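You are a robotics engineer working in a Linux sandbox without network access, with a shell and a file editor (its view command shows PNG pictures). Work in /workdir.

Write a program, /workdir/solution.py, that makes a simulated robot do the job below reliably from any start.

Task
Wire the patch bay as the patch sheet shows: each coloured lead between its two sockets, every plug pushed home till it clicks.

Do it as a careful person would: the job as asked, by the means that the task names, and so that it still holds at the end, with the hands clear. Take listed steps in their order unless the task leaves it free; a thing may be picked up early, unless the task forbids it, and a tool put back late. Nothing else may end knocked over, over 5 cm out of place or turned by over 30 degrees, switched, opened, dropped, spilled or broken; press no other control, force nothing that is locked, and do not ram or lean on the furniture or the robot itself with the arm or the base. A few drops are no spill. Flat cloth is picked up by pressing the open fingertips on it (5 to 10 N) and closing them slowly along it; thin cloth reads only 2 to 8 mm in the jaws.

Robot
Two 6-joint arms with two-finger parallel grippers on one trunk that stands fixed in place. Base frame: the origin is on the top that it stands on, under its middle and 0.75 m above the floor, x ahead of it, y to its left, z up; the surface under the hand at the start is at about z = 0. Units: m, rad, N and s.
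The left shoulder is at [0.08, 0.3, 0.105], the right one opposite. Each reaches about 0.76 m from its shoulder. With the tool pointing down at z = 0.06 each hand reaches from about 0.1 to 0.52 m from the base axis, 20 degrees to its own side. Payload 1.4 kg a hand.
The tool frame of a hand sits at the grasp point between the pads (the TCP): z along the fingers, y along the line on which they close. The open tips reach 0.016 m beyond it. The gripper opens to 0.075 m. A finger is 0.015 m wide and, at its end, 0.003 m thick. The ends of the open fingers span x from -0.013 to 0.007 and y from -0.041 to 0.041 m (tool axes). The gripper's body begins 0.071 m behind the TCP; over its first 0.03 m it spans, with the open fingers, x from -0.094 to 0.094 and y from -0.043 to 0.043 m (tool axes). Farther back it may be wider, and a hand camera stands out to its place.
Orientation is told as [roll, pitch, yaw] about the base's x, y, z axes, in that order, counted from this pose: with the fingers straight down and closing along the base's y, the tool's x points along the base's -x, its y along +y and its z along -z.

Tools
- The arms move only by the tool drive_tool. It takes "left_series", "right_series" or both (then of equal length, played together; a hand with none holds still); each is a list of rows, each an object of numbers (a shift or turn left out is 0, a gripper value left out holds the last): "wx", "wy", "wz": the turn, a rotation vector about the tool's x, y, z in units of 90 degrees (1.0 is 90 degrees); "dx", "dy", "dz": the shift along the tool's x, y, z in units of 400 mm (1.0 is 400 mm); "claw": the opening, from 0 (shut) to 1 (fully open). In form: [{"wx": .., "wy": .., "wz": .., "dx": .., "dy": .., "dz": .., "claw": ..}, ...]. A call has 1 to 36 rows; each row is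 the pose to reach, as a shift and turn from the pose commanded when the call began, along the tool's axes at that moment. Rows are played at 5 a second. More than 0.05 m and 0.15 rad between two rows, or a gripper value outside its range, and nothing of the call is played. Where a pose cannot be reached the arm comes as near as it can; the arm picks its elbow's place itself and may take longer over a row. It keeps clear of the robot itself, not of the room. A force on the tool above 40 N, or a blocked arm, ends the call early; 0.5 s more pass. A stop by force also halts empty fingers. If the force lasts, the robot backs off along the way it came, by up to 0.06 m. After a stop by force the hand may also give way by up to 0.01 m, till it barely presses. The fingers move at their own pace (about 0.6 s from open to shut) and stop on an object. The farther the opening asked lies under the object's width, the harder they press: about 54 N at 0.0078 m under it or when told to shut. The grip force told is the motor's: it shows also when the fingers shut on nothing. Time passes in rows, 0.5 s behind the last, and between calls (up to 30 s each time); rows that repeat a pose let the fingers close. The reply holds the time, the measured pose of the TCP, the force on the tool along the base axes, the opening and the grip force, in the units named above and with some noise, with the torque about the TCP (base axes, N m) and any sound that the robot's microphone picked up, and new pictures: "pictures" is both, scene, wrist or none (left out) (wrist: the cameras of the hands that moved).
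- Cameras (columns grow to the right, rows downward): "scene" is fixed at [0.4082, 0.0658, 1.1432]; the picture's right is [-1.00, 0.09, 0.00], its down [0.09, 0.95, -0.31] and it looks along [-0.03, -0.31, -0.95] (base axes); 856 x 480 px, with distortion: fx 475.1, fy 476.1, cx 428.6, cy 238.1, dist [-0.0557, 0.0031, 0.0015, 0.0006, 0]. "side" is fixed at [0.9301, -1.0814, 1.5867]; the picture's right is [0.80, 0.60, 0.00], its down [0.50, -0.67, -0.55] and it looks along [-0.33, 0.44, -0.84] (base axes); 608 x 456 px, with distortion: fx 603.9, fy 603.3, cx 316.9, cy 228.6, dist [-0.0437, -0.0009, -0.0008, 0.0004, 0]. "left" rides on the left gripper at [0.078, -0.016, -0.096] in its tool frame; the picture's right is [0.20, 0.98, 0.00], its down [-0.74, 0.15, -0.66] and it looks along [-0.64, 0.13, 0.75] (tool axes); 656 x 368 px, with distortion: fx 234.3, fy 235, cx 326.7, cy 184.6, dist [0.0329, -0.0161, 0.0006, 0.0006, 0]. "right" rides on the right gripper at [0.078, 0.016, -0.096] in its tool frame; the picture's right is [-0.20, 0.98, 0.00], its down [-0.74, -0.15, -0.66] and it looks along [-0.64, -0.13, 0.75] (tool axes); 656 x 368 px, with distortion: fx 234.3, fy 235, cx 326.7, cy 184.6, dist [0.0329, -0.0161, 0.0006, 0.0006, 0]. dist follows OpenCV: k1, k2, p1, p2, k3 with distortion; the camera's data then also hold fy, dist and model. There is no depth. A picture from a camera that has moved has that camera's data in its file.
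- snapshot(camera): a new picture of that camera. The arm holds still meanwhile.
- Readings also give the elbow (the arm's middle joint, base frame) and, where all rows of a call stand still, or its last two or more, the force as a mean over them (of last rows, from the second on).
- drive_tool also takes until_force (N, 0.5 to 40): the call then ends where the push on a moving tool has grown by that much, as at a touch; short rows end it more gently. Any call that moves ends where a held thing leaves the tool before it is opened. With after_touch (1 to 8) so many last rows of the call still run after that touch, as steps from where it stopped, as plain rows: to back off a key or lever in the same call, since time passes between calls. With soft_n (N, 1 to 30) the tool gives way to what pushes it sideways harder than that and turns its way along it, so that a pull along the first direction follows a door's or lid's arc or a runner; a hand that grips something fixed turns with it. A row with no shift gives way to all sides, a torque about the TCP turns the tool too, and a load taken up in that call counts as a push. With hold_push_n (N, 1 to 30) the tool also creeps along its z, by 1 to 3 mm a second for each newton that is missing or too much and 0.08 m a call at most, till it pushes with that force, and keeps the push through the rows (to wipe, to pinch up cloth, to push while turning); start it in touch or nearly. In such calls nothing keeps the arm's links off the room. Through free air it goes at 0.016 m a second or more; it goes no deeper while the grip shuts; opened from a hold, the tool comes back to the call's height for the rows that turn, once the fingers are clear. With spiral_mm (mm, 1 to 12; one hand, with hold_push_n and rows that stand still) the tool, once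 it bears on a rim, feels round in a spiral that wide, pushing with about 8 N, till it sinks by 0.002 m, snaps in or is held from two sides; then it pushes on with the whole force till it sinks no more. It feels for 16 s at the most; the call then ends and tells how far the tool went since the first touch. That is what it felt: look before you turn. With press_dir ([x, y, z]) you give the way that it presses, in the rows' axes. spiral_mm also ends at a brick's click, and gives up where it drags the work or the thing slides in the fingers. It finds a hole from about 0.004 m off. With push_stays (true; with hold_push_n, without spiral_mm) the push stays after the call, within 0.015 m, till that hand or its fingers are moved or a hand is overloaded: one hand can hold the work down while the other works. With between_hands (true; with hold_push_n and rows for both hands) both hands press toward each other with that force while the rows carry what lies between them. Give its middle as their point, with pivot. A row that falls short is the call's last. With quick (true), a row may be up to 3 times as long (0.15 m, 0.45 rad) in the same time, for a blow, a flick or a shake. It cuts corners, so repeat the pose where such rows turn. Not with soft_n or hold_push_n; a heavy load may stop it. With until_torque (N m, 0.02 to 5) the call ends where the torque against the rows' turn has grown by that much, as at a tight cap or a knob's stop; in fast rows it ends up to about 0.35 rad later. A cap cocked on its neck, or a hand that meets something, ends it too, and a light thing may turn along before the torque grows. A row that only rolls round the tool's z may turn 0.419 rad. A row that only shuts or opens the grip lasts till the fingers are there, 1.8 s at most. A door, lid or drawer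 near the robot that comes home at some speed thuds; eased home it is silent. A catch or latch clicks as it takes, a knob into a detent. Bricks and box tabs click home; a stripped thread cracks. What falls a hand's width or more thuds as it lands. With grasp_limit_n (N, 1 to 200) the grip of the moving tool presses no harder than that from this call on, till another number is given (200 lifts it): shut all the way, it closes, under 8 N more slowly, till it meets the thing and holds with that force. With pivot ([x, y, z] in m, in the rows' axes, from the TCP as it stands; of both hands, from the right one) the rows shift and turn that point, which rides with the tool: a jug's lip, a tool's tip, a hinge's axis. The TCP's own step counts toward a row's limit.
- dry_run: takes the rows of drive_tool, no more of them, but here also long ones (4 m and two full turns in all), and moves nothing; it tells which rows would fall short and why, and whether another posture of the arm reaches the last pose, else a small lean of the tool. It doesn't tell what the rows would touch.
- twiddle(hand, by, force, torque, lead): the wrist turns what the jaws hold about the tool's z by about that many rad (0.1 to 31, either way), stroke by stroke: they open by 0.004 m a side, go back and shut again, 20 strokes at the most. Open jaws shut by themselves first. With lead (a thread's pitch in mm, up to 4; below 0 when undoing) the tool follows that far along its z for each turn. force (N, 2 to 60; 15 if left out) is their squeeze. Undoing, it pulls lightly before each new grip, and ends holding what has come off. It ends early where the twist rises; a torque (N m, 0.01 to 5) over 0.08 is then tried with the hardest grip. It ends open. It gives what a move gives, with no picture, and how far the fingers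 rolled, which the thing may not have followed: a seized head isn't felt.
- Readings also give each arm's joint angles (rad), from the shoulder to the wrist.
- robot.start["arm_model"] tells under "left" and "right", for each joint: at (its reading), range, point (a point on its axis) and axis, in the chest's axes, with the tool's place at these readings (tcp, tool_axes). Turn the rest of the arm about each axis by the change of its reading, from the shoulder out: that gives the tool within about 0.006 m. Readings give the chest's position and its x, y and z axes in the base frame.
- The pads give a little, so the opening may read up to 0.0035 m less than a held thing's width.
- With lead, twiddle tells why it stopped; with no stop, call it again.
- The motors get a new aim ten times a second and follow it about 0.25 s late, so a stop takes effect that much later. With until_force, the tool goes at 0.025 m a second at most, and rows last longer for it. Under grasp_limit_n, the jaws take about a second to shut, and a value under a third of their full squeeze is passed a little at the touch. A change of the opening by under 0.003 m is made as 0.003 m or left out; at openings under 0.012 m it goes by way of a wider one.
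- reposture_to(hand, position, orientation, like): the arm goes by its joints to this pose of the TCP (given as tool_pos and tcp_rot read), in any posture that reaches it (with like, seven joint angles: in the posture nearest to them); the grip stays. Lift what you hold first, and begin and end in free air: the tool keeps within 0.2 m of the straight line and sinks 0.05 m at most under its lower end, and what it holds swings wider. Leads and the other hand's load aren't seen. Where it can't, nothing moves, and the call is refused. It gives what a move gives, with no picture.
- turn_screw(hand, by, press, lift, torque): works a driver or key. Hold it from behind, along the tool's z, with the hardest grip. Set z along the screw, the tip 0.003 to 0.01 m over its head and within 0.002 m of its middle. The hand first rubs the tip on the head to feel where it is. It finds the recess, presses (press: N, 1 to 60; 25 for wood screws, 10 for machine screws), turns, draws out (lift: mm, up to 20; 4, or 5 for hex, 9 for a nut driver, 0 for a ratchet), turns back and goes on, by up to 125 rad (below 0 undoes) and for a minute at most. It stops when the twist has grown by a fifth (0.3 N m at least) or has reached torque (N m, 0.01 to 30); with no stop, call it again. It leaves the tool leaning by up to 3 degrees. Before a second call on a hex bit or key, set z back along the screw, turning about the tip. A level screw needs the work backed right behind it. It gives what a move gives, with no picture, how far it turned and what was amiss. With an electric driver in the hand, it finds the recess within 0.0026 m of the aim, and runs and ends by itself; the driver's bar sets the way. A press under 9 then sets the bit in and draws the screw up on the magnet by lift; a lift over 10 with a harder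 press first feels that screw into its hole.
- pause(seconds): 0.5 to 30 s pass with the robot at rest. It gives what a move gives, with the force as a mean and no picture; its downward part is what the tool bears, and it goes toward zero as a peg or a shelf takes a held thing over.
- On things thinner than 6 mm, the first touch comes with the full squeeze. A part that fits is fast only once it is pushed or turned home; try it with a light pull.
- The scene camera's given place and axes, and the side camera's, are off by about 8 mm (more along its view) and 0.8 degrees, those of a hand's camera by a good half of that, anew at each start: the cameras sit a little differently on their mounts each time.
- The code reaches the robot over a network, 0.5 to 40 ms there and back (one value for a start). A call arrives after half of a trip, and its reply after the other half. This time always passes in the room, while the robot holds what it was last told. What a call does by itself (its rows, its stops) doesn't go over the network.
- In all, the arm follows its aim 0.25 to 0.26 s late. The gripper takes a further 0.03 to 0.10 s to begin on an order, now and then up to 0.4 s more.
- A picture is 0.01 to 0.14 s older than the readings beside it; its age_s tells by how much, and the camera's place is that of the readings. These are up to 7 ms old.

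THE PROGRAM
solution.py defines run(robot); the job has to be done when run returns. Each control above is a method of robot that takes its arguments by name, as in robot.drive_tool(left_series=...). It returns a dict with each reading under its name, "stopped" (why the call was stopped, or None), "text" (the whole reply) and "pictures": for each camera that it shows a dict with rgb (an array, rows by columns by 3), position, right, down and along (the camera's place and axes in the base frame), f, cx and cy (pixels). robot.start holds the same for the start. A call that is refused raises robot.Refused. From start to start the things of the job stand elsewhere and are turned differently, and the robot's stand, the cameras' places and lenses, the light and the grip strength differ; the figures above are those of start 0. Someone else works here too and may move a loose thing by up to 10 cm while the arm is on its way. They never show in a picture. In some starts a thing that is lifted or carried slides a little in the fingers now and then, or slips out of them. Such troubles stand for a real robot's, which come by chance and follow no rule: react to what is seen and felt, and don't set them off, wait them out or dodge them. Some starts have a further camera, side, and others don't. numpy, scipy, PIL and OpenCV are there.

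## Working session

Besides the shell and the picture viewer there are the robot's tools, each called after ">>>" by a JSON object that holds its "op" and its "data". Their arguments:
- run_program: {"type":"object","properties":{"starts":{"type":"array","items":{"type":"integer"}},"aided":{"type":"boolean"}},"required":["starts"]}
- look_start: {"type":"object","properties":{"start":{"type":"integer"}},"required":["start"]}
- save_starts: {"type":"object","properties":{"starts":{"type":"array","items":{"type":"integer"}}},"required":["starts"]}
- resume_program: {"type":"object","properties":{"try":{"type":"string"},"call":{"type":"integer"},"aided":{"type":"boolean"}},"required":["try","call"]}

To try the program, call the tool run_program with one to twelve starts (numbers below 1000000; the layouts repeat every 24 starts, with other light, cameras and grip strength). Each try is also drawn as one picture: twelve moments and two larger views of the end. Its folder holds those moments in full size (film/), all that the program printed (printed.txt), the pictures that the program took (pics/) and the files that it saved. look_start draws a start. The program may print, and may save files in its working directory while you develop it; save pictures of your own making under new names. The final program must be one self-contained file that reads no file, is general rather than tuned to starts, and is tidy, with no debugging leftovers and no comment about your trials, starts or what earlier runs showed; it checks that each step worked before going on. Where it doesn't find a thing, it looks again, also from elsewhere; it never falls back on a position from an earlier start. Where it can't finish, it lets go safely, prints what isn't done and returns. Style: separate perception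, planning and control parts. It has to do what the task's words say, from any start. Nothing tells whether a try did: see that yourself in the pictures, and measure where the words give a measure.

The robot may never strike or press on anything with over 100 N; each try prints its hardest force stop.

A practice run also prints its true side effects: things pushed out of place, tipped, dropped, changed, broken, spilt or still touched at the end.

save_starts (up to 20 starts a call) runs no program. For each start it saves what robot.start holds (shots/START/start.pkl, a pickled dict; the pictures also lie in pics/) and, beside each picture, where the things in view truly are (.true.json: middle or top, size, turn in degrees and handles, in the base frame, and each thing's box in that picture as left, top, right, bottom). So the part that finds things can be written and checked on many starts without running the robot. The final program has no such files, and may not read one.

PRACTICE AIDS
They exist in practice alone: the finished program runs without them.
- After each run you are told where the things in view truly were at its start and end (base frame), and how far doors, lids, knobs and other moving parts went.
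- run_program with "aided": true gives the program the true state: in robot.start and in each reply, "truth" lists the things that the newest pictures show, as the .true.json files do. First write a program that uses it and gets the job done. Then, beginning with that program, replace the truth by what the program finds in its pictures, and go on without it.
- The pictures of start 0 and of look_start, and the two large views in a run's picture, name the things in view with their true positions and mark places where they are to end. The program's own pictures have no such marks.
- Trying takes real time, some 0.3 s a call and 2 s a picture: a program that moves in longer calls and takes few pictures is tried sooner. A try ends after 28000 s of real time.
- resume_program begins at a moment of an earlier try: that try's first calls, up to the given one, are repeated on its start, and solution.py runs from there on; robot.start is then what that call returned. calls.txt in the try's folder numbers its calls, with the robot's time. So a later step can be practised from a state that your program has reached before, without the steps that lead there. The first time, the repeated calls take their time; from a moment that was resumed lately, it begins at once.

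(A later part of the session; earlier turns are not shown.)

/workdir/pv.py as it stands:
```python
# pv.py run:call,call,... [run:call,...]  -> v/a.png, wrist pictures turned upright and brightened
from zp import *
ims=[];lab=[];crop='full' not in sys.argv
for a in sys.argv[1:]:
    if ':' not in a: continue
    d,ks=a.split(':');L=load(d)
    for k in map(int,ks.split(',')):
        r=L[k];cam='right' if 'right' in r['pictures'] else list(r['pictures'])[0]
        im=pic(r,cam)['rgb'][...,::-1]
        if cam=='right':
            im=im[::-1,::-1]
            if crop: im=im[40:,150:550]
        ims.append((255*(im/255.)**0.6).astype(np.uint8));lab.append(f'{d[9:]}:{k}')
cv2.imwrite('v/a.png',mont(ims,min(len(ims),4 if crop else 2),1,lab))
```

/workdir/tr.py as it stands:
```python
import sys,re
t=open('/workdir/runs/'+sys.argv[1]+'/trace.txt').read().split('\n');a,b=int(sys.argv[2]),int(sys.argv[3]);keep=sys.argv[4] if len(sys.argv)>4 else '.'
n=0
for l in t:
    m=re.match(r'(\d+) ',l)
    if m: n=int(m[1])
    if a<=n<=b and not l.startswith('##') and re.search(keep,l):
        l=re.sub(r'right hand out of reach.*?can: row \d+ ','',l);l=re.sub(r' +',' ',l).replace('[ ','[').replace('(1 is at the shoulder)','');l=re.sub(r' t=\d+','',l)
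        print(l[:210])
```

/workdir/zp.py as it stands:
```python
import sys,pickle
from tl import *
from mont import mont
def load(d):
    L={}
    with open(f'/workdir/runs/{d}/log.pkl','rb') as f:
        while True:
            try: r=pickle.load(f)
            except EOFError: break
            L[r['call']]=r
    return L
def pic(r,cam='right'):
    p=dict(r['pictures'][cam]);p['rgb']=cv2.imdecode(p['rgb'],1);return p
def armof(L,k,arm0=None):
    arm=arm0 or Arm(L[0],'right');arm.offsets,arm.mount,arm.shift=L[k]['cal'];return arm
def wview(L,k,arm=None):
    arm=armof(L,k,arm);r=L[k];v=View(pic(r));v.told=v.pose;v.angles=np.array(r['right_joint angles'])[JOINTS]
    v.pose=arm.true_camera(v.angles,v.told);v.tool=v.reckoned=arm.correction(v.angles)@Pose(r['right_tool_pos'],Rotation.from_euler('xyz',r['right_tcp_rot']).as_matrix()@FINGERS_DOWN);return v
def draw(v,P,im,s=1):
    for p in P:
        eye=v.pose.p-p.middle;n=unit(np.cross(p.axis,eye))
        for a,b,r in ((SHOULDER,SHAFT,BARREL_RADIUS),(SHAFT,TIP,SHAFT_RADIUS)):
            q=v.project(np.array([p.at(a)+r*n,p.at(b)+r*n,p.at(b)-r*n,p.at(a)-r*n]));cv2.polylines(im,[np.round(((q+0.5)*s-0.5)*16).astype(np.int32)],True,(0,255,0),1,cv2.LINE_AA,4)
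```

```bash
cd /workdir; ls runs/025_start0 runs/025_start0/film; cat tl.py; python3 tr.py 025_start0 0 140 | cut -c1-200 | head -170
```

```text
runs/025_start0:
calls.txt
ck_0011_18.6_0.3006_0.0060.pkl
ck_0071_105.7_0.3309_-0.2264.pkl
ck_0118_179.0_0.3302_-0.3967.pkl
film
film.png
log.pkl
pics
printed.txt
solution.py
trace.txt

runs/025_start0/film:
00_0s.png
01_14s.png
02_26s.png
03_37s.png
04_53s.png
05_70s.png
06_87s.png
07_105s.png
08_120s.png
09_135s.png
10_159s.png
11_179s.png
import pickle,json,glob,os
from core import *
np.set_printoptions(precision=3,suppress=True,linewidth=200)
COLS=['purple','yellow','white','blue','orange']
def axis(t):
    y=np.radians(t['yaw']);k=np.radians(t['tilt'])
    return np.array([-np.sin(y)*np.sin(k),np.cos(y)*np.sin(k),-np.cos(k)])
def true_plugs(T,col):
    out=[];K=[np.array(t['corners']) for t in T if t['name']==col+' patch lead']
    for t in T:
        if t['name']!=col+' jack plug': continue
        c=np.array(t['centre']);d=axis(t)
        if K:
            k=K[0][np.argmin(abs(norm(K[0]-c)-0.0385))]
            if abs(norm(k-c)-0.0385)<0.003:
                e=unit(c-k);tl=np.radians(t['tilt']);d=np.append(unit(e[:2])*np.sin(tl),-np.cos(tl)) if norm(e[:2])>1e-6 else e
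        out.append((c,d))
    return out
def start(i): return pickle.load(open(f'/workdir/shots/{i}/start.pkl','rb'))
def truth(i):
    T=[]
    for n in('scene','side','right','left'):
        f=f'/workdir/shots/{i}/pics/000_{n}.true.json'
        if os.path.exists(f):
            for t in json.load(open(f))['things']:
                if not any(t['name']==u['name'] and t['centre']==u['centre'] for u in T): T.append(t)
    return T
1 survey p=[355 409 184] -0/9/0 e=[2 2 -3] w=75.0 
2 survey p=[315 -624 127] 0/5/-1 e=[-0 2 -1] w=75.0 
3 snapshot {'camera': 'scene'}
 < find_bay [292.0 -306.0 45.0]
4 survey.calibrate p=[318 -305 123] 0/5/0 e=[1 1 -5] w=75.0 
5 survey.calibrate p=[310 -356 97] 40/5/0 e=[-0 1 -1] w=75.0 
6 survey.calibrate p=[286 -337 80] 1/20/15 e=[-0 -0 -1] w=75.0 
7 survey.calibrate p=[284 -243 77] 0/20/-15 e=[-2 1 -3] w=75.0 
8 survey.calibrate p=[312 -224 97] -40/5/-0 e=[-1 -0 -1] w=75.0 
 < calibrate [289.1 -290.7 45.0]
9 survey.read_sheet p=[306 13 151] 45/20/-0 e=[2 -2 0] w=75.0 
10 snapshot {'camera': 'scene'}
 < read_sheet ([183.4 -579.8 0.0], {'yellow': (0, 7), 'orange': (3, 9), 'purple': (4, 11), 'blu)
bay [289.1 -290.7 45.0] sheet corner [189 -410 -0] {'yellow': (0, 7), 'orange': (3, 9), 'purple': (4, 11), 'blue': (2, 6), 'white': (5, 10)}
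11 p=[306 13 151] 45/20/-0 e=[2 -2 1] w=75.0 
CHECKPOINT 0 call 11
12 snapshot {'camera': 'scene'}
 lying_plugs white [186 -138 7]/90 0.77 err [-18.6 -31.5 -0.2] tip [-56.4 -11.3 -0.2] 68deg; [103 -283 7]/90 0.76 err [-102.0 -177.1 -0.2] tip [-105.3 -168.5 -0.2] 14deg; T:[205 -106 7]/90 [183 -64 7]
13 take.find_lead p=[204 -150 107] 15/0/-0 e=[1 -2 2] w=75.0 
14 take.find_lead p=[204 -150 107] 15/0/-0 e=[1 -2 2] w=75.0 
 lying_plugs white [182 -62 7]/90 1.10 err [-1.2 2.4 -0.2] tip [-1.6 3.2 -0.2] 1deg; [204 -106 7]/90 1.05 err [-0.6 0.4 -0.2] tip [0.1 -0.8 -0.2] 2deg; T:[205 -106 7]/90 [183 -64 7]/90
15 take.find_lead p=[219 -73 106] 15/0/-0 e=[-3 -1 1] w=75.0 
16 take.find_lead p=[220 -74 106] 15/0/-0 e=[-2 -1 1] w=75.0 
 lying_plugs white [182 -64 7]/90 1.06 err [-0.6 0.4 -0.2] tip [-0.6 0.4 -0.2] 0deg; [204 -108 7]/90 0.96 err [-0.7 -1.6 -0.2] tip [-0.3 -2.3 -0.2] 1deg; T:[205 -106 7]/90 [183 -64 7]/90
 < find_lead (P([182.4 -63.6 6.8] [-0.88 -0.47 0. ] 1.06), P([204.3 -107.6 6.8] [-0.87 -0.49 0. ] 0.96))
17 take.pinch p=[216 -100 66] 29/-22/0 e=[-2 0 -1] w=28.3 
18 take.pinch p=[215 -102 30] 29/-30/-0 e=[-2 -2 1] w=28.3 
 lying_plugs white [203 -108 7]/90 1.04 err [-1.5 -1.9 -0.2] tip [-1.4 -2.2 -0.2] 0deg; T:[205 -106 7]/90 [183 -64 7]/90
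19 take.pinch p=[219 -99 8] 29/-34/0 e=[1 -0 3] w=28.3 
20 take.pinch p=[219 -99 8] 29/-34/0 e=[0 -0 3] w=12.5 
 < pinch P([10.6 -0.0 22.3] [0.83 0. 0.56] 0.00)
21 take.lift p=[208 -126 87] 21/55/-0 e=[-1 -0 1] w=12.5 
 held th=57 [13.1 -0.3 20.2] 1.09 tip [204.1 -128.1 29.5] lean 1.5 err [-0.1 -1.5 1.0] tip [0.4 -1.6 1.0] 1deg n 0 fix [0.0 0.0 0.0] T:[205 -126 67]/2 [199 -44 38]/14
22 take.lift p=[210 -125 387] 19/59/4 e=[-1 0 -4] w=12.5 
 < lift P([13.1 -0.3 20.2] [0.83 -0. 0.55] 1.09)
 < take P([13.1 -0.3 20.2] [0.83 -0. 0.55] 1.09)
23 bring.land p=[315 -231 388] 5/56/-1 e=[-1 -3 -4] w=12.5 
24 bring.land p=[314 -230 151] 5/56/-0 e=[-2 -1 -1] w=12.5 
25 bring.land p=[310 -226 114] 6/56/-0 e=[-1 -1 0] w=12.5 
 held th=56 [13.0 -0.5 20.0] 1.14 tip [307.2 -227.3 58.0] lean 0.7 err [-0.6 -0.9 -0.5] tip [-0.1 -1.2 -0.5] 1deg n 6 fix [0.1 0.3 0.8] T:[308 -226 97]/1 [311 -172 82]/17
 standing_plugs white [307 -174 83]/17 1.26 err [-3.5 -1.8 0.8] tip [-7.8 -10.7 0.8] 15deg; T:[308 -226 97]/1 [311 -172 82]/17
 < find_standing P([307.5 -173.8 82.8] [0.18 -0.22 -0.96] 1.26)
 < land (P([13.0 -0.5 20.0] [0.83 0. 0.55] 1.14), P([307.5 -173.8 82.8] [0.18 -0.22 -0.96] 1.26))
26 seat.align p=[310 -227 110] 5/56/-0 e=[-1 -1 0] w=12.5 
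 held th=56 [13.2 -0.3 19.8] 1.12 tip [307.2 -227.6 54.1] lean 1.2 err [-1.0 -0.8 -0.4] tip [-1.5 -1.7 -0.4] 1deg n 6 fix [-0.0 0.7 1.0] T:[308 -226 93]/1 [310 -172 82]/17
27 seat.align p=[311 -225 105] 5/56/-0 e=[-1 -1 0] w=12.5 
 held th=55 [13.3 -0.5 19.5] 1.10 tip [309.0 -226.4 49.1] lean 1.0 err [-1.5 -1.0 -0.4] tip [-1.6 -1.5 -0.4] 1deg n 7 fix [0.3 0.3 1.0] T:[310 -225 88]/1 [311 -171 82]/18
 < align (P([13.3 -0.5 19.5] [0.82 0. 0.57] 1.10), 0.0041)
28 bring.seat p=[310 -225 97] 5/56/-0 e=[4 1 9] w=12.5 
29 bring.seat p=[311 -225 91] 5/56/-0 e=[7 2 11] w=12.5 
30 bring.seat p=[310 -226 86] 6/56/-0 e=[15 5 24] w=12.5 
31 bring.seat p=[310 -225 80] 6/56/-1 e=[24 10 33] w=12.5 
32 bring.seat p=[311 -225 83] 5/56/-0 e=[1 -0 3] w=12.5 
33 bring.seat p=[310 -225 80] 5/56/-0 e=[0 -0 1] w=24.5 
 < seat 0.0215
34 bring.back_off p=[284 -228 86] 6/55/-1 e=[-0 -1 -4] w=24.5 
35 bring.take_upright p=[277 -172 108] 19/55/-17 e=[1 0 0] w=31.5 
 standing_plugs white [301 -170 82]/24 1.22 err [-6.3 -0.0 0.7] tip [-10.8 -11.7 1.0] 19deg; T:[309 -225 66]/1 [307 -170 81]/23
 < find_standing P([300.7 -170.0 81.7] [0.27 -0.3 -0.91] 1.22)
36 bring.take_upright p=[298 -167 99] 19/55/-17 e=[-0 -1 3] w=31.5 
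37 bring.take_upright p=[298 -168 98] 19/55/-18 e=[1 -2 2] w=12.0 
 held th=44 [7.8 -2.2 26.9] 1.00 tip [314.0 -182.2 44.6] lean 19.6 err [-3.2 -2.0 -1.1] tip [-7.2 -11.7 -1.2] 16deg n 0 fix [0.0 0.0 0.0] T:[309 -225 66]/1 [308 -171 82]/20
 < take_upright P([7.8 -2.2 26.9] [0.69 -0.09 0.72] 1.00)
38 finish.draw_out p=[297 -170 109] 20/55/-18 e=[-2 -2 -3] w=12.0 
39 bring.finish p=[268 -177 116] -15/44/-0 e=[-2 0 -2] w=12.0 
40 seat.align p=[269 -177 111] -15/44/-0 e=[-2 0 1] w=12.0 
 held th=44 [7.0 -2.2 27.7] 1.01 tip [269.3 -182.8 53.8] lean 5.5 err [-1.4 -0.3 1.1] tip [1.8 -5.1 1.0] 9deg n 11 fix [-0.2 0.7 -0.2] T:[309 -225 66]/0 [272 -179 91]/7
41 seat.align p=[269 -182 106] -20/44/8 e=[-1 0 1] w=12.0 
 held th=45 [6.9 -2.2 28.0] 0.99 tip [271.6 -182.9 48.4] lean 0.4 err [-1.1 0.1 -0.1] tip [0.6 -0.4 -0.2] 3deg n 11 fix [-0.1 1.0 -0.4] T:[309 -226 66]/0 [273 -183 87]/3
42 seat.align p=[268 -182 107] -20/44/8 e=[-0 0 1] w=12.0 
 held th=45 [6.8 -2.2 28.3] 0.99 tip [271.5 -182.8 48.7] lean 0.7 err [-1.0 -1.0 0.2] tip [0.5 -1.3 0.2] 2deg n 11 fix [-0.0 0.9 -0.4] T:[309 -226 66]/0 [273 -182 87]/3
 < align (P([6.8 -2.2 28.3] [0.71 -0.09 0.7 ] 0.99), 0.0037)
43 finish.seat p=[268 -182 97] -20/44/8 e=[3 3 4] w=11.8 
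44 finish.seat p=[268 -182 94] -20/44/8 e=[5 3 9] w=11.8 
45 finish.seat p=[269 -183 93] -20/44/8 e=[12 5 17] w=11.8 
46 finish.seat p=[268 -183 92] -20/44/8 e=[17 9 24] w=11.8 
47 finish.seat p=[268 -183 90] -20/44/7 e=[23 12 27] w=11.8 
48 finish.seat p=[269 -183 93] -21/45/8 e=[1 0 3] w=11.8 
49 finish.seat p=[269 -183 93] -20/45/8 e=[1 1 3] w=24.7 
 < seat 0.0131
50 finish.press p=[270 -184 108] -7/15/0 e=[-1 -1 -1] w=24.7 
51 finish.press p=[270 -183 109] -7/15/0 e=[-1 -1 -1] w=24.7 
52 finish.press p=[271 -183 110] -7/15/0 e=[-0 -0 -1] w=4.2 
53 finish.press p=[272 -182 107] -7/15/-0 e=[8 5 11] w=4.2 
54 finish.press p=[271 -183 105] -7/15/-0 e=[19 10 22] w=4.2 
55 finish.press p=[271 -183 103] -7/15/0 e=[26 13 29] w=4.2 
56 finish.press p=[269 -183 100] -7/15/0 e=[32 16 33] w=4.2 
57 finish.press p=[272 -181 107] -7/17/1 e=[2 3 7] w=4.2 
58 finish.press p=[272 -181 106] -7/16/1 e=[2 2 6] w=25.1 
 < press False
59 finish.leave p=[252 -177 225] -7/20/3 e=[0 1 -2] w=25.1 
60 bring.come_from_above p=[340 -227 209] -0/12/0 e=[2 -0 2] w=28.1 
61 bring.come_from_above p=[340 -225 109] -0/5/0 e=[1 1 2] w=28.1 
62 bring.press p=[310 -226 101] 0/5/0 e=[1 0 0] w=25.1 
63 bring.press p=[309 -225 101] 0/5/0 e=[2 1 0] w=25.1 
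64 bring.press p=[309 -225 101] 0/5/0 e=[1 0 0] w=7.6 
65 bring.press p=[309 -225 100] -0/5/0 e=[1 1 11] w=7.6 
66 bring.press p=[309 -226 98] -0/5/-0 e=[4 2 22] w=7.6 
67 bring.press p=[309 -226 87] -0/4/-0 e=[7 3 20] w=7.8 heard: snap
68 bring.press p=[310 -226 88] -0/4/-0 e=[0 0 1] w=7.8 
69 bring.press p=[311 -225 88] -0/5/-0 e=[1 1 1] w=24.7 
 < press True
70 bring.leave p=[339 -226 227] -0/18/-0 e=[-1 -0 -3] w=24.7 
71 p=[339 -226 227] -0/18/-0 e=[-1 0 -3] w=24.7 
CHECKPOINT 1 call 71
72 snapshot {'camera': 'scene'}
 lying_plugs blue [300 6 7]/90 0.95 err [5.2 -2.4 -0.2] tip [5.3 -1.5 -0.2] 1deg; [309 52 7]/90 0.91 err [4.7 -3.5 -0.2] tip [4.9 -2.6 -0.2] 1deg; T:[295 8 7]/90 [304 55 7]/90
73 take.find_lead p=[316 24 108] 15/11/-0 e=[-2 -1 2] w=74.9 
74 take.find_lead p=[316 24 107] 15/10/-0 e=[-2 -1 1] w=74.9 
 lying_plugs blue [304 55 7]/90 1.05 err [-0.1 -0.3 -0.2] tip [-0.1 -0.2 -0.2] 0deg; [295 7 7]/90 0.90 err [-0.3 -0.9 -0.2] tip [-0.0 0.5 -0.2] 2deg; T:[295 8 7]/90 [304 55 7]/90
 < find_lead (P([303.9 54.7 6.8] [-0.98 0.19 0. ] 1.05), P([294.7 7.1 6.8] [-0.98 0.21 0. ] 0.90))
75 take.pinch p=[310 5 69] -20/-19/0 e=[1 1 2] w=29.1 
76 take.pinch p=[308 4 31] -21/-30/0 e=[-2 0 2] w=29.1 
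 lying_plugs blue [293 7 7]/90 1.00 err [-1.8 -1.1 -0.2] tip [-1.8 -0.7 -0.2] 1deg; T:[295 8 7]/90 [304 55 7]/90
77 take.pinch p=[309 4 7] -19/-32/0 e=[-1 0 2] w=29.1 
78 take.pinch p=[308 4 6] -20/-32/0 e=[-2 0 1] w=12.5 
 < pinch P([8.5 -0.0 20.3] [0.85 -0. 0.53] 0.00)
79 take.lift p=[297 21 82] -20/57/-0 e=[-1 -1 -2] w=12.5 
 held th=60 [11.0 -0.9 19.1] 0.90 tip [292.5 21.0 26.7] lean 2.7 err [-0.7 -1.3 0.1] tip [-0.6 -1.6 0.1] 1deg n 0 fix [0.0 0.0 0.0] T:[295 22 65]/3 [290 63 36]/24
80 take.lift p=[302 20 384] -27/68/25 e=[0 -1 -1] w=12.5 
 < lift P([11.0 -0.9 19.1] [0.86 -0. 0.51] 0.90)
 < take P([11.0 -0.9 19.1] [0.86 -0. 0.51] 0.90)
81 bring.land p=[305 -398 387] -15/59/-0 e=[-1 0 -3] w=12.5 
82 bring.land p=[305 -398 148] -15/59/-0 e=[-1 -0 -2] w=12.5 
83 bring.land p=[308 -398 112] -14/59/-0 e=[-1 -0 -0] w=12.5 
 held th=59 [11.2 -0.1 18.3] 1.07 tip [306.1 -398.1 56.9] lean 1.3 err [-1.0 0.7 -0.6] tip [-1.6 0.0 -0.6] 1deg n 0 fix [-0.0 0.0 0.0] T:[307 -398 96]/1 [321 -348 83]/13
 standing_plugs blue [321 -347 81]/13 1.24 err [-0.3 1.0 -1.5] tip [-10.7 -5.0 -1.6] 18deg; T:[307 -398 96]/1 [321 -348 83]/13
 < find_standing P([320.7 -347.0 81.5] [-0.05 -0.21 -0.98] 1.24)
 < land (P([11.2 -0.1 18.3] [0.85 -0.02 0.52] 1.07), P([320.7 -347.0 81.5] [-0.05 -0.21 -0.98] 1.24))
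84 seat.align p=[309 -398 107] -15/58/-0 e=[-1 -0 -0] w=12.5 
 held th=60 [10.9 -0.6 19.1] 1.03 tip [306.6 -398.5 52.3] lean 1.4 err [-0.5 0.5 -1.2] tip [-0.1 0.2 -1.2] 1deg n 0 fix [-0.0 -0.0 -0.0] T:[308 -399 92]/2 [321 -348 83]/13
85 seat.align p=[310 -397 105] -14/58/-1 e=[-1 1 1] w=12.5 
 held th=60 [10.9 -0.7 19.1] 1.05 tip [307.1 -397.8 50.4] lean 1.3 err [-0.0 1.2 -1.1] tip [0.4 0.9 -1.1] 1deg n 0 fix [-0.0 0.0 -0.0] T:[308 -399 90]/2 [322 -347 83]/14
 < align (P([10.9 -0.7 19.1] [0.86 -0. 0.51] 1.05), 0.0054)
86 bring.seat p=[310 -397 96] -15/58/0 e=[5 -2 10] w=12.5 
87 bring.seat p=[311 -397 90] -15/58/-0 e=[8 -3 13] w=12.5 
88 bring.seat p=[310 -398 84] -15/58/0 e=[16 -8 26] w=12.5 
89 bring.seat p=[310 -397 78] -15/58/0 e=[26 -12 38] w=12.5 
90 bring.seat p=[311 -398 80] -15/58/0 e=[1 -0 2] w=12.5 
91 bring.seat p=[311 -398 80] -15/58/-0 e=[1 -0 2] w=24.5 
 < seat 0.0219
92 bring.back_off p=[284 -391 86] -15/58/-0 e=[-1 -0 -2] w=24.5 
93 bring.take_upright p=[294 -337 105] -2/51/-16 e=[-0 -1 -1] w=31.5 
 standing_plugs blue [320 -346 82]/17 1.28 err [-1.7 -0.6 0.2] tip [-14.7 -8.8 0.3] 23deg; T:[309 -398 66]/1 [322 -345 82]/17
 < find_standing P([320.3 -345.6 82.2] [-0.06 -0.29 -0.95] 1.28)
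94 bring.take_upright p=[322 -340 98] -3/52/-16 e=[-1 1 2] w=31.5 
95 bring.take_upright p=[323 -342 100] -2/53/-16 e=[-0 -1 3] w=12.5 
 held th=54 [10.4 -0.3 23.5] 1.04 tip [320.5 -351.7 43.8] lean 10.6 err [-1.2 -1.1 -1.4] tip [3.0 -9.5 -1.3] 14deg n 0 fix [0.0 0.0 0.0] T:[309 -398 66]/1 [324 -344 83]/10
 < take_upright P([10.4 -0.3 23.5] [0.81 -0.01 0.58] 1.04)
96 finish.draw_out p=[320 -340 111] -2/52/-16 e=[-3 1 -4] w=12.5 
97 bring.finish p=[268 -353 113] -34/54/-1 e=[-2 0 -4] w=12.5 
98 seat.align p=[268 -354 107] -34/54/-1 e=[-1 -0 -2] w=12.5 
 held th=55 [9.8 -0.1 24.3] 0.99 tip [267.6 -355.4 51.0] lean 1.7 err [-0.2 -1.5 -0.6] tip [-0.3 -2.2 -0.6] 1deg n 4 fix [-1.0 -0.4 0.5] T:[309 -398 66]/1 [269 -354 90]/2
99 seat.align p=[270 -353 106] -36/55/1 e=[-0 -0 -2] w=12.5 
 held th=56 [10.0 -0.3 24.1] 0.99 tip [270.3 -355.3 50.4] lean 0.6 err [-0.6 -0.7 -0.1] tip [-0.1 -0.7 -0.1] 1deg n 4 fix [-1.1 -1.1 1.7] T:[309 -398 66]/1 [271 -355 89]/1
 < align (P([10.0 -0.3 24.1] [0.82 -0. 0.57] 0.99), 0.0054)
100 finish.seat p=[268 -353 97] -35/55/-0 e=[4 0 4] w=12.5 
101 finish.seat p=[269 -354 91] -35/55/0 e=[6 -1 6] w=12.5 
102 finish.seat p=[268 -354 87] -36/55/1 e=[13 -2 18] w=12.5 
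103 finish.seat p=[268 -353 81] -35/55/0 e=[21 -2 24] w=12.5 
104 finish.seat p=[269 -355 82] -35/55/0 e=[0 -1 1] w=12.5 
105 finish.seat p=[269 -355 82] -36/55/1 e=[0 -1 1] w=24.5 
 < seat 0.0188
106 bring.finish p=[265 -354 105] -17/14/-0 e=[-5 1 -2] w=24.5 
107 finish.leave p=[254 -344 228] -17/19/0 e=[-0 -0 -1] w=24.5 
108 bring.come_from_above p=[339 -400 208] 0/12/-1 e=[1 -1 2] w=28.5 
109 bring.come_from_above p=[338 -398 110] 0/6/0 e=[-0 0 2] w=28.5 
110 bring.press p=[309 -399 100] 0/5/0 e=[1 -0 -1] w=24.5 
111 bring.press p=[309 -399 100] -0/5/0 e=[1 -0 -1] w=8.7 
112 bring.press p=[310 -398 99] 0/5/0 e=[2 -1 12] w=8.7 
```

View /workdir/start0/pics/000_scene.png

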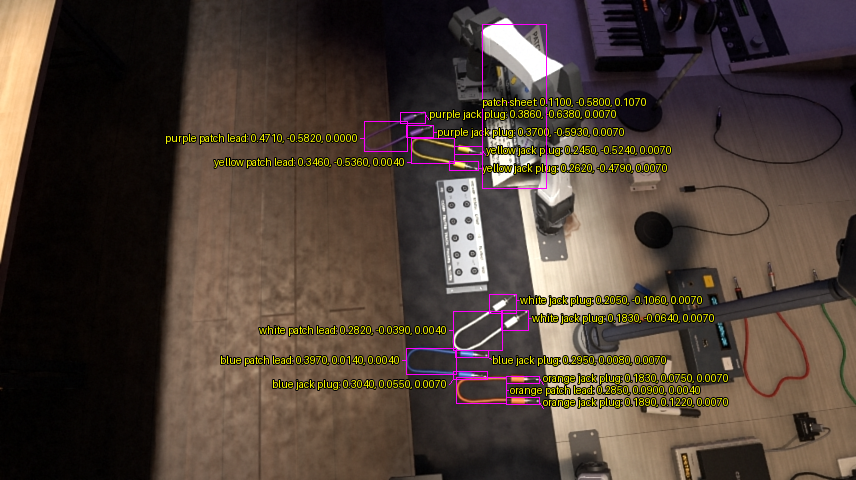

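View /workdir/runs/025_start0/film.png

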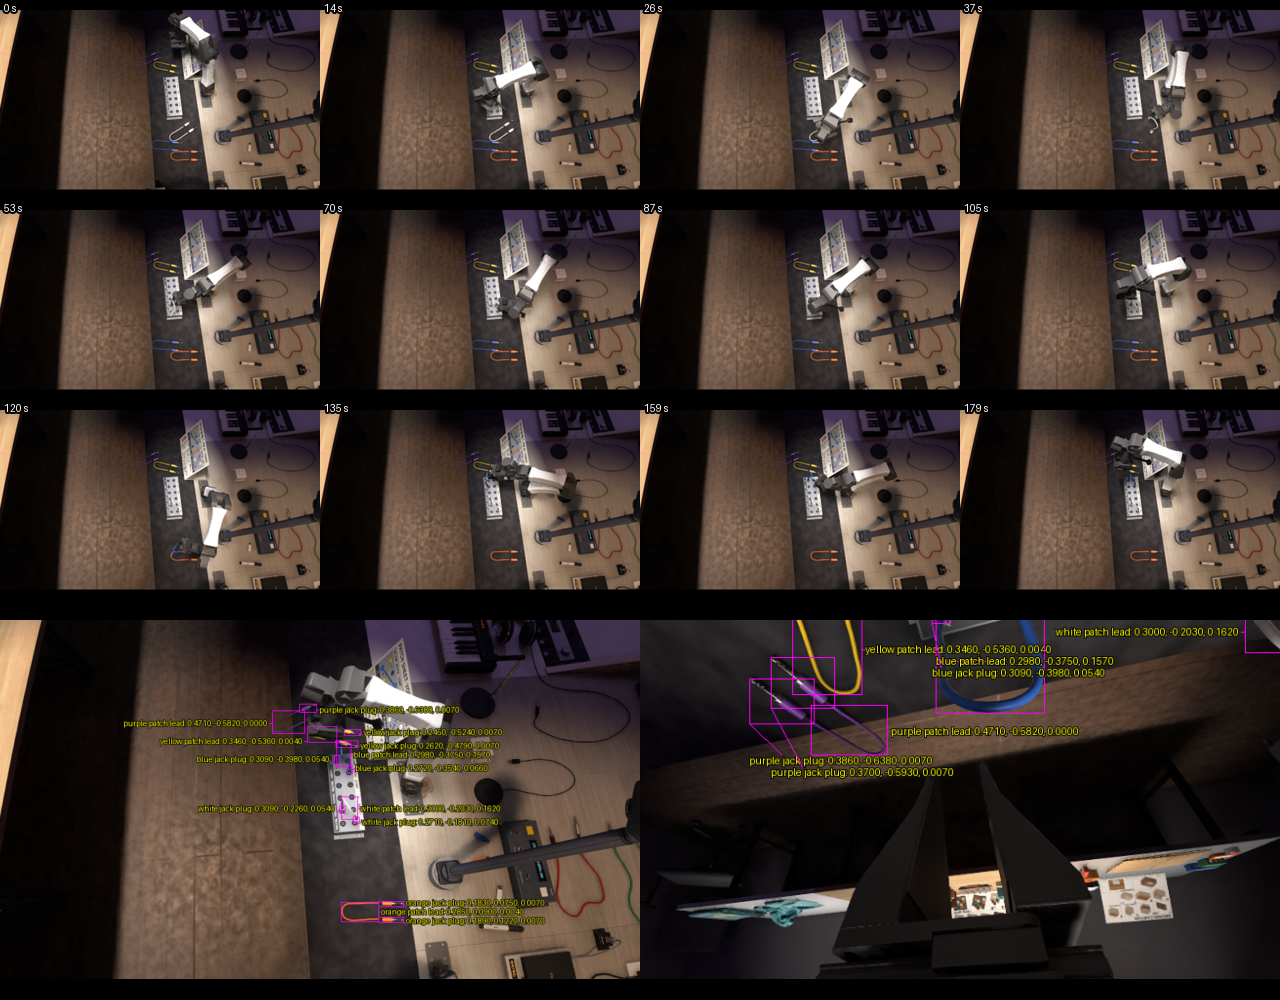

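```bash
cd /workdir; python3 pv.py 025_start0:25,35,37,42,51,83,93,95
```

```text
(no output)
```

View /workdir/v/a.png

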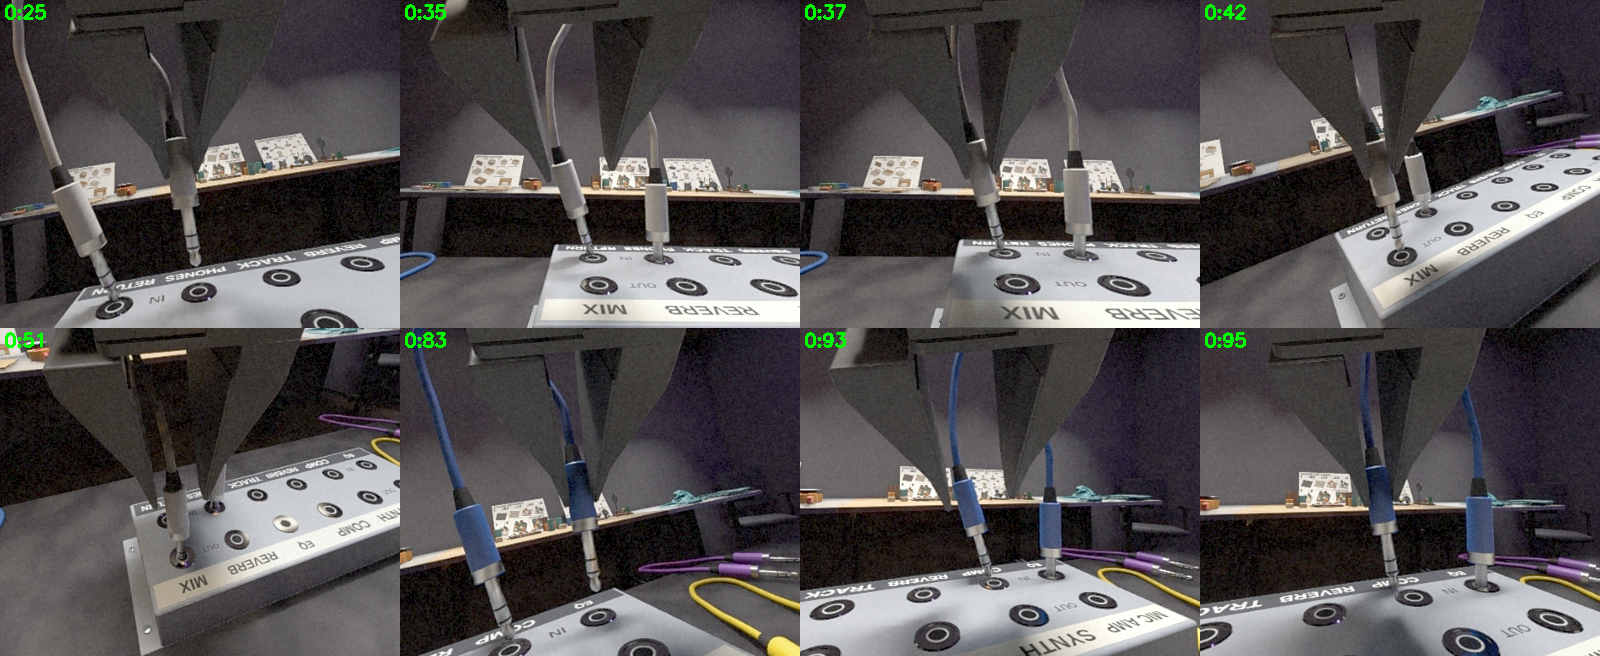

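```bash
cd /workdir; python3 tr.py 025_start5 20 75 | grep -v "align\|pinch" | cut -c1-190 | head -80
```

```text
20 take.drag p=[177 -44 12] -20/-19/-0 e=[-0 -1 5] w=28.2 
 < drag P([165.2 -39.2 6.8] [-0.94 0.35 0. ] 0.00)
 lying_plugs white [166 -41 7]/90 1.02 err [0.3 0.1 -0.2] tip [0.4 0.5 -0.2] 1deg; T:[166 -41 7]/90 [179 -20 7]/90
24 take.lift p=[250 54 83] -20/56/-0 e=[-0 -1 -1] w=12.7 
 held th=55 [11.5 -0.1 16.7] 0.92 tip [245.7 54.7 29.5] lean 1.2 err [-1.3 -0.5 -0.0] tip [-1.9 -1.1 -0.0] 1deg n 0 fix [0.0 0.0 0.0] T:[247 56 68]/1 [252 34 28]/45
25 take.lift p=[261 54 377] -27/65/33 e=[-1 -1 -5] w=12.4 
 < lift P([11.5 -0.1 16.7] [0.82 -0.02 0.57] 0.92)
 < take P([11.5 -0.1 16.7] [0.82 -0.02 0.57] 0.92)
26 bring.land p=[318 -228 387] 5/55/-0 e=[0 -1 -2] w=12.4 
27 bring.land p=[317 -229 148] 5/55/-0 e=[-0 -1 -1] w=12.4 
28 bring.land p=[313 -225 110] 6/55/-0 e=[0 -1 -0] w=12.4 
 held th=56 [11.5 -0.3 17.5] 1.07 tip [307.9 -226.4 56.8] lean 1.2 err [-1.6 0.2 -0.7] tip [-0.1 -0.2 -0.7] 2deg n 6 fix [-0.2 0.4 0.9] T:[310 -226 96]/3 [321 -180 82]/18
 standing_plugs white [317 -181 82]/18 1.26 err [-4.5 -1.2 0.5] tip [-10.5 -10.5 0.5] 17deg; T:[310 -226 96]/3 [321 -180 82]/18
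 < find_standing P([316.5 -181.2 82.5] [0.15 -0.27 -0.95] 1.26)
 < land (P([11.5 -0.3 17.5] [0.83 -0.01 0.56] 1.07), P([316.5 -181.2 82.5] [0.15 -0.27 -0.95] 1.26))
 held th=56 [11.4 -0.4 17.1] 1.06 tip [307.1 -226.7 53.2] lean 1.2 err [-1.4 -0.1 -0.3] tip [0.1 -0.5 -0.4] 2deg n 7 fix [0.2 0.6 0.9] T:[309 -226 92]/3 [321 -180 82]/18
 held th=55 [11.5 -0.4 17.2] 1.06 tip [306.9 -225.0 49.3] lean 1.1 err [-1.8 -0.4 -0.2] tip [-0.1 -0.8 -0.3] 3deg n 7 fix [0.0 0.5 1.0] T:[309 -224 88]/3 [315 -178 80]/25
 held th=55 [11.5 -0.4 17.2] 1.06 tip [308.6 -225.0 49.4] lean 1.0 err [-1.3 0.6 -0.1] tip [0.6 0.2 -0.2] 3deg n 7 fix [0.1 0.8 1.1] T:[310 -225 88]/3 [317 -179 81]/23
32 bring.seat p=[312 -225 93] 5/55/-1 e=[5 1 8] w=12.4 
33 bring.seat p=[313 -224 88] 5/55/-0 e=[7 3 12] w=12.4 
34 bring.seat p=[312 -224 83] 5/55/-1 e=[15 6 25] w=12.4 
35 bring.seat p=[311 -226 77] 5/55/-0 e=[23 8 34] w=12.4 
36 bring.seat p=[313 -225 81] 5/56/-0 e=[2 1 4] w=12.4 
37 bring.seat p=[311 -225 79] 5/55/-1 e=[0 0 2] w=24.5 
 < seat 0.0211
38 bring.back_off p=[284 -229 85] 6/55/-1 e=[-1 -1 -2] w=24.5 
39 bring.take_upright p=[286 -180 106] 19/55/-17 e=[-0 -0 -2] w=31.6 
 standing_plugs white [294 -175 78]/39 1.06 err [-13.6 0.7 2.4] tip [-17.7 -9.9 3.2] 17deg; [305 -175 77]/35 1.00 err [-2.6 0.5 0.7] tip [-9.7 -10.2 0.0] 19deg; T:[308 -225 66]/1 [308 -176 7
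 < find_standing None
 < take_upright None
40 unplug.take_upright p=[280 -228 88] 5/52/-0 e=[1 -0 0] w=31.6 
 seated_plug white [304 -225 66]/2 1.16 err [-4.3 -0.1 0.2] tip [-5.0 -0.9 0.2] 2deg; T:[308 -225 66]/1 [308 -176 76]/37
41 unplug.take_upright p=[305 -227 78] 7/49/-2 e=[-1 -1 -3] w=31.6 
42 unplug.take_upright p=[305 -227 78] 7/49/-2 e=[-1 -1 -3] w=12.1 
 held th=54 [6.8 0.7 19.3] 0.82 tip [300.9 -227.0 27.2] lean 4.3 err [-5.3 -1.7 -0.5] tip [-8.1 -2.0 -0.3] 4deg n 0 fix [0.0 0.0 0.0] T:[309 -225 66]/0 [360 -216 27]/48
 < take_upright P([6.8 0.7 19.3] [0.81 0.02 0.59] 0.82)
43 unplug.draw_out p=[304 -228 106] 7/49/-2 e=[-1 -1 -4] w=12.1 
 < unplug P([6.8 0.7 19.3] [0.81 0.02 0.59] 0.82)
44 bring p=[301 -230 383] 6/53/-1 e=[-1 -2 -3] w=12.1 
45 bring.land p=[312 -231 383] 5/53/-0 e=[-2 -1 -3] w=12.1 
46 bring.land p=[312 -230 144] 5/53/-0 e=[-1 0 -2] w=12.1 
47 bring.land p=[308 -227 108] 5/53/-0 e=[-0 -0 0] w=12.1 
 held th=49 [4.3 0.3 21.7] 1.02 tip [313.6 -226.1 58.4] lean 4.2 err [-2.2 0.5 -0.2] tip [-2.0 0.6 -0.2] 0deg n 7 fix [-0.1 0.4 0.9] T:[313 -227 97]/4 [316 -174 82]/17
 standing_plugs white [308 -176 83]/19 1.21 err [-8.0 -2.1 1.5] tip [-8.9 -8.1 1.9] 9deg; T:[313 -227 97]/4 [316 -174 82]/17
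 < find_standing P([308.0 -176.1 83.5] [0.27 -0.19 -0.95] 1.21)
 < land (P([4.3 0.3 21.7] [0.76 0.01 0.65] 1.02), P([308.0 -176.1 83.5] [0.27 -0.19 -0.95] 1.21))
 held th=48 [4.6 0.0 21.3] 1.07 tip [308.3 -225.3 51.7] lean 1.0 err [-2.4 -0.4 0.2] tip [-1.7 -0.3 0.2] 1deg n 9 fix [0.1 1.6 0.8] T:[310 -225 90]/0 [316 -173 82]/19
49 bring.seat p=[304 -227 93] 6/49/-1 e=[4 1 6] w=12.1 
50 bring.seat p=[305 -227 88] 5/49/-0 e=[7 2 9] w=12.1 
51 bring.seat p=[305 -227 84] 5/49/-0 e=[16 5 20] w=12.1 
52 bring.seat p=[304 -227 78] 5/48/-0 e=[24 8 29] w=12.1 
53 bring.seat p=[306 -227 79] 5/49/-0 e=[2 0 1] w=12.1 
54 bring.seat p=[305 -226 79] 5/49/-0 e=[1 1 1] w=25.1 
 < seat 0.0173
55 bring.back_off p=[278 -229 86] 5/48/-0 e=[0 1 -2] w=25.1 
56 bring.take_upright p=[274 -177 107] 19/54/-17 e=[-1 -1 -1] w=31.0 
 standing_plugs white [299 -171 79]/32 1.12 err [-8.3 0.5 0.4] tip [-10.2 -6.7 0.9] 11deg; [311 -173 76]/19 1.05 err [4.0 -0.5 -3.2] tip [-10.4 -8.5 -6.6] 25deg; T:[308 -225 67]/1 [307 -172 
 < find_standing P([311.0 -172.5 75.8] [0.13 -0.3 -0.95] 1.05)
57 bring.take_upright p=[310 -168 91] 19/55/-17 e=[-1 0 1] w=31.0 
58 bring.take_upright p=[311 -170 92] 19/55/-18 e=[0 -2 2] w=13.0 
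 held th=41 [4.6 -0.6 20.5] 0.96 tip [324.4 -177.5 43.4] lean 17.4 err [3.9 -1.8 -0.9] tip [-0.0 -5.7 -1.9] 8deg n 0 fix [0.0 0.0 0.0] T:[308 -226 67]/1 [310 -171 81]/22
 < take_upright P([4.6 -0.6 20.5] [0.66 0.03 0.75] 0.96)
59 finish.draw_out p=[310 -171 104] 20/54/-18 e=[-1 -1 -4] w=13.0 
60 bring.finish p=[270 -183 108] -14/41/-1 e=[-1 0 -2] w=12.7 
 held th=37 [5.4 -1.2 19.8] 0.92 tip [270.1 -182.7 53.1] lean 4.2 err [0.3 -1.4 -0.5] tip [-0.0 0.6 -0.5] 3deg n 11 fix [-0.9 1.3 0.4] T:[308 -226 67]/1 [267 -182 92]/5
 held th=37 [6.1 -0.5 18.2] 0.93 tip [269.1 -183.6 47.5] lean 2.4 err [-0.3 -1.1 0.0] tip [-1.2 -2.1 0.0] 2deg n 11 fix [-0.5 1.0 -0.1] T:[308 -226 67]/1 [269 -181 86]/2
 held th=36 [6.8 -0.4 17.1] 0.93 tip [268.9 -183.4 48.4] lean 0.9 err [-1.2 0.1 0.9] tip [-1.1 -0.4 0.9] 1deg n 11 fix [-0.7 1.2 0.0] T:[308 -226 67]/1 [270 -183 86]/0
 held th=35 [7.1 -0.5 16.7] 0.92 tip [269.5 -182.5 50.2] lean 1.1 err [-2.0 -0.1 0.7] tip [-1.5 -0.5 0.7] 1deg n 11 fix [-0.4 0.7 0.1] T:[308 -226 67]/1 [271 -182 88]/0
65 finish.seat p=[275 -184 91] -14/36/-1 e=[3 0 3] w=12.7 
66 finish.seat p=[275 -184 87] -14/36/-1 e=[5 1 4] w=12.7 
67 finish.seat p=[274 -183 83] -14/36/-1 e=[9 4 10] w=12.7 
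68 finish.seat p=[274 -183 78] -14/36/-1 e=[14 6 14] w=12.7 
69 finish.seat p=[274 -183 74] -14/36/-1 e=[19 9 20] w=12.7 
70 finish.seat p=[276 -184 76] -14/36/-1 e=[2 -1 2] w=12.7 
71 finish.seat p=[275 -184 76] -15/36/-1 e=[1 -1 1] w=24.8 
 < seat 0.0193
72 finish.press p=[267 -183 100] -7/14/-0 e=[-3 -0 -3] w=24.8 
73 finish.press p=[269 -184 103] -7/14/-0 e=[-4 -1 -3] w=24.8 
74 finish.press p=[270 -184 103] -7/14/-0 e=[-3 -0 -2] w=6.5 
75 finish.press p=[269 -184 103] -7/14/0 e=[6 3 13] w=6.5 
```

```bash
cd /workdir; python3 tr.py 025_start8 11 45 | cut -c1-200 | head -60
```

```text
11 p=[307 64 151] 44/20/0 e=[2 -1 1] w=75.0 
CHECKPOINT 0 call 11
12 snapshot {'camera': 'scene'}
 lying_plugs white [178 -39 7]/90 1.10 err [1.0 0.7 -0.2] tip [1.2 3.1 -0.2] 4deg; [199 -87 7]/90 1.07 err [24.5 -0.3 -0.2] tip [24.5 -0.1 -0.2] 0deg; T:[175 -87 7]/90 [177 -40 7]/90
13 take.find_lead p=[204 -55 105] 30/0/-0 e=[1 1 0] w=75.0 
14 take.find_lead p=[204 -56 104] 30/-0/-0 e=[1 -0 -1] w=75.0 
 lying_plugs white [177 -40 7]/90 1.00 err [-0.0 0.3 -0.2] tip [-0.0 1.2 -0.2] 1deg; [199 -89 7]/90 0.89 err [24.0 -2.0 -0.2] tip [24.0 -2.1 -0.2] 0deg; T:[175 -87 7]/90 [177 -40 7]/90
 < find_lead (P([177.0 -39.7 6.8] [-1. 0.06 0. ] 1.00), P([199.0 -89.0 6.8] [1. -0.04 0. ] 0.89))
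15 take.pinch p=[193 -41 67] -3/-33/0 e=[1 -0 0] w=28.2 
16 take.pinch p=[193 -40 30] -3/-34/-0 e=[1 0 1] w=28.2 
 lying_plugs white [176 -41 7]/90 1.06 err [-0.8 -0.7 -0.2] tip [-0.8 0.0 -0.2] 1deg; T:[175 -87 7]/90 [177 -40 7]/90
17 take.pinch p=[192 -42 7] -3/-34/-0 e=[1 -0 2] w=28.2 
18 take.pinch p=[191 -42 7] -3/-34/0 e=[1 0 2] w=12.7 
 < pinch P([8.5 -0.0 20.9] [0.83 -0. 0.56] 0.00)
19 take.lift p=[237 -79 82] 20/55/0 e=[-0 -1 -2] w=12.7 
 held th=57 [10.6 -0.5 18.9] 1.02 tip [233.5 -81.6 27.6] lean 2.1 err [-0.3 -1.8 1.1] tip [-0.2 -2.2 1.1] 1deg n 0 fix [0.0 0.0 0.0] T:[238 -93 35]/27 [235 -79 65]/2
20 take.lift p=[236 -80 388] 20/57/0 e=[0 -1 -1] w=12.7 
 < lift P([10.6 -0.5 18.9] [0.84 -0.01 0.54] 1.02)
 < take P([10.6 -0.5 18.9] [0.84 -0.01 0.54] 1.02)
21 bring.land p=[315 -178 388] 5/57/-0 e=[-0 -0 -1] w=12.7 
22 bring.land p=[315 -178 149] 6/57/-0 e=[0 -1 -1] w=12.7 
23 bring.land p=[310 -175 111] 6/57/-0 e=[-0 -1 -0] w=12.7 
 held th=57 [11.2 -0.2 18.6] 1.06 tip [308.6 -175.5 57.7] lean 0.6 err [0.2 -0.5 0.2] tip [-0.1 -0.5 0.2] 0deg n 6 fix [0.3 0.5 1.1] T:[322 -228 82]/15 [308 -175 96]/1
 standing_plugs white [359 -174 81]/26 0.71 err [51.2 1.4 -14.6] tip [44.6 17.0 -10.6] 26deg; [304 -172 82]/34 0.68 err [-4.1 2.8 -14.4] tip [-20.9 15.5 -7.8] 33deg; T:[322 -228 82]/15 [308 -175 96]/1
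 < find_standing None
 < land (P([11.2 -0.2 18.6] [0.84 0.01 0.54] 1.06), None)
24 bring p=[311 -174 387] 5/57/-0 e=[-0 0 -3] w=12.7 
25 bring.land p=[316 -179 387] 5/57/-0 e=[-0 -1 -2] w=12.7 
26 bring.land p=[316 -180 149] 5/57/-1 e=[-0 -1 -1] w=12.7 
27 bring.land p=[311 -177 111] 6/57/-1 e=[-0 -1 -0] w=12.7 
 held th=56 [11.1 0.1 18.2] 1.07 tip [309.1 -177.0 57.9] lean 1.0 err [-0.5 -0.7 0.4] tip [-0.6 -1.0 0.4] 0deg n 6 fix [0.5 0.5 1.0] T:[323 -230 82]/17 [309 -176 96]/1
 standing_plugs white [331 -175 84]/30 0.62 err [21.7 1.3 -12.2] tip [6.2 11.5 -7.1] 29deg; [317 -174 81]/23 0.53 err [8.1 1.9 -15.2] tip [-2.3 11.8 -12.3] 22deg; T:[323 -230 82]/17 [309 -176 96]/1
 < find_standing None
 < land (P([11.1 0.1 18.2] [0.83 0.01 0.56] 1.07), None)
28 bring p=[311 -175 388] 5/56/-0 e=[-1 1 -2] w=12.7 
29 bring.land p=[316 -179 387] 5/56/-1 e=[-1 0 -2] w=12.7 
30 bring.land p=[316 -179 149] 5/56/-0 e=[-0 -1 -0] w=12.7 
31 bring.land p=[312 -176 112] 5/56/-0 e=[0 -1 1] w=12.7 
 held th=55 [11.6 -0.1 17.6] 1.04 tip [309.2 -176.2 58.9] lean 1.8 err [-1.9 0.1 0.3] tip [-1.5 -0.2 0.4] 1deg n 6 fix [-0.3 1.0 1.0] T:[324 -231 82]/17 [310 -176 97]/1
 standing_plugs white [313 -175 78]/17 0.68 err [2.7 0.8 -18.9] tip [5.0 11.5 -17.3] 16deg; [314 -94 74]/20 0.67 err [3.5 81.5 -23.3] tip [14.5 87.7 -20.9] 19deg; T:[324 -231 82]/17 [310 -176 97]/1
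 < find_standing None
 < land (P([11.6 -0.1 17.6] [0.82 -0. 0.57] 1.04), None)
32 bring p=[312 -175 388] 5/55/-0 e=[-1 0 -2] w=12.7 
33 bring.land p=[316 -179 388] 5/55/-0 e=[-2 -1 -1] w=12.7 
34 bring.land p=[317 -179 149] 5/55/-0 e=[-0 -1 -1] w=12.7 
35 bring.land p=[313 -176 111] 5/55/-0 e=[0 -1 -0] w=12.7 
 held th=54 [11.3 0.3 17.0] 1.07 tip [309.2 -176.0 58.2] lean 1.7 err [-1.7 -0.5 0.6] tip [-2.1 -1.0 0.6] 1deg n 6 fix [-0.3 1.2 0.9] T:[326 -229 82]/20 [310 -175 96]/2
 standing_plugs white [299 -174 80]/17 0.66 err [-11.1 1.3 -16.3] tip [-14.7 11.5 -14.6] 16deg; [347 -174 83]/18 0.65 err [37.1 1.3 -12.8] tip [36.5 12.8 -11.0] 17deg; T:[326 -229 82]/20 [310 -175 96]
 < find_standing None
 < land (P([11.3 0.3 17.0] [0.81 -0.01 0.59] 1.07), None)
36 bring p=[313 -175 386] 6/54/-1 e=[-0 -0 -2] w=12.7 
37 bring.land p=[317 -179 386] 5/53/-1 e=[-1 -1 -2] w=12.7 
38 bring.land p=[317 -179 148] 5/54/-0 e=[-1 -0 -0] w=12.7 
39 bring.land p=[314 -177 111] 5/54/-1 e=[0 -1 0] w=12.7 
 held th=55 [10.9 0.1 18.0] 1.07 tip [309.2 -176.6 57.9] lean 0.9 err [-0.4 -0.0 0.4] tip [1.9 -0.6 0.3] 4deg n 6 fix [-0.3 1.0 0.7] T:[328 -231 82]/20 [310 -176 96]/4
 standing_plugs white [316 -94 77]/16 0.72 err [6.0 82.1 -18.9] tip [13.1 86.9 -17.4] 13deg; [342 -76 65]/46 0.69 err [32.3 100.5 -31.3] tip [13.2 83.4 -19.7] 43deg; T:[328 -231 82]/20 [310 -176 96]/4
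 < find_standing None
 < land (P([10.9 0.1 18.0] [0.82 -0. 0.57] 1.07), None)
40 bring p=[312 -176 387] 5/54/0 e=[0 -1 -2] w=12.7 
```

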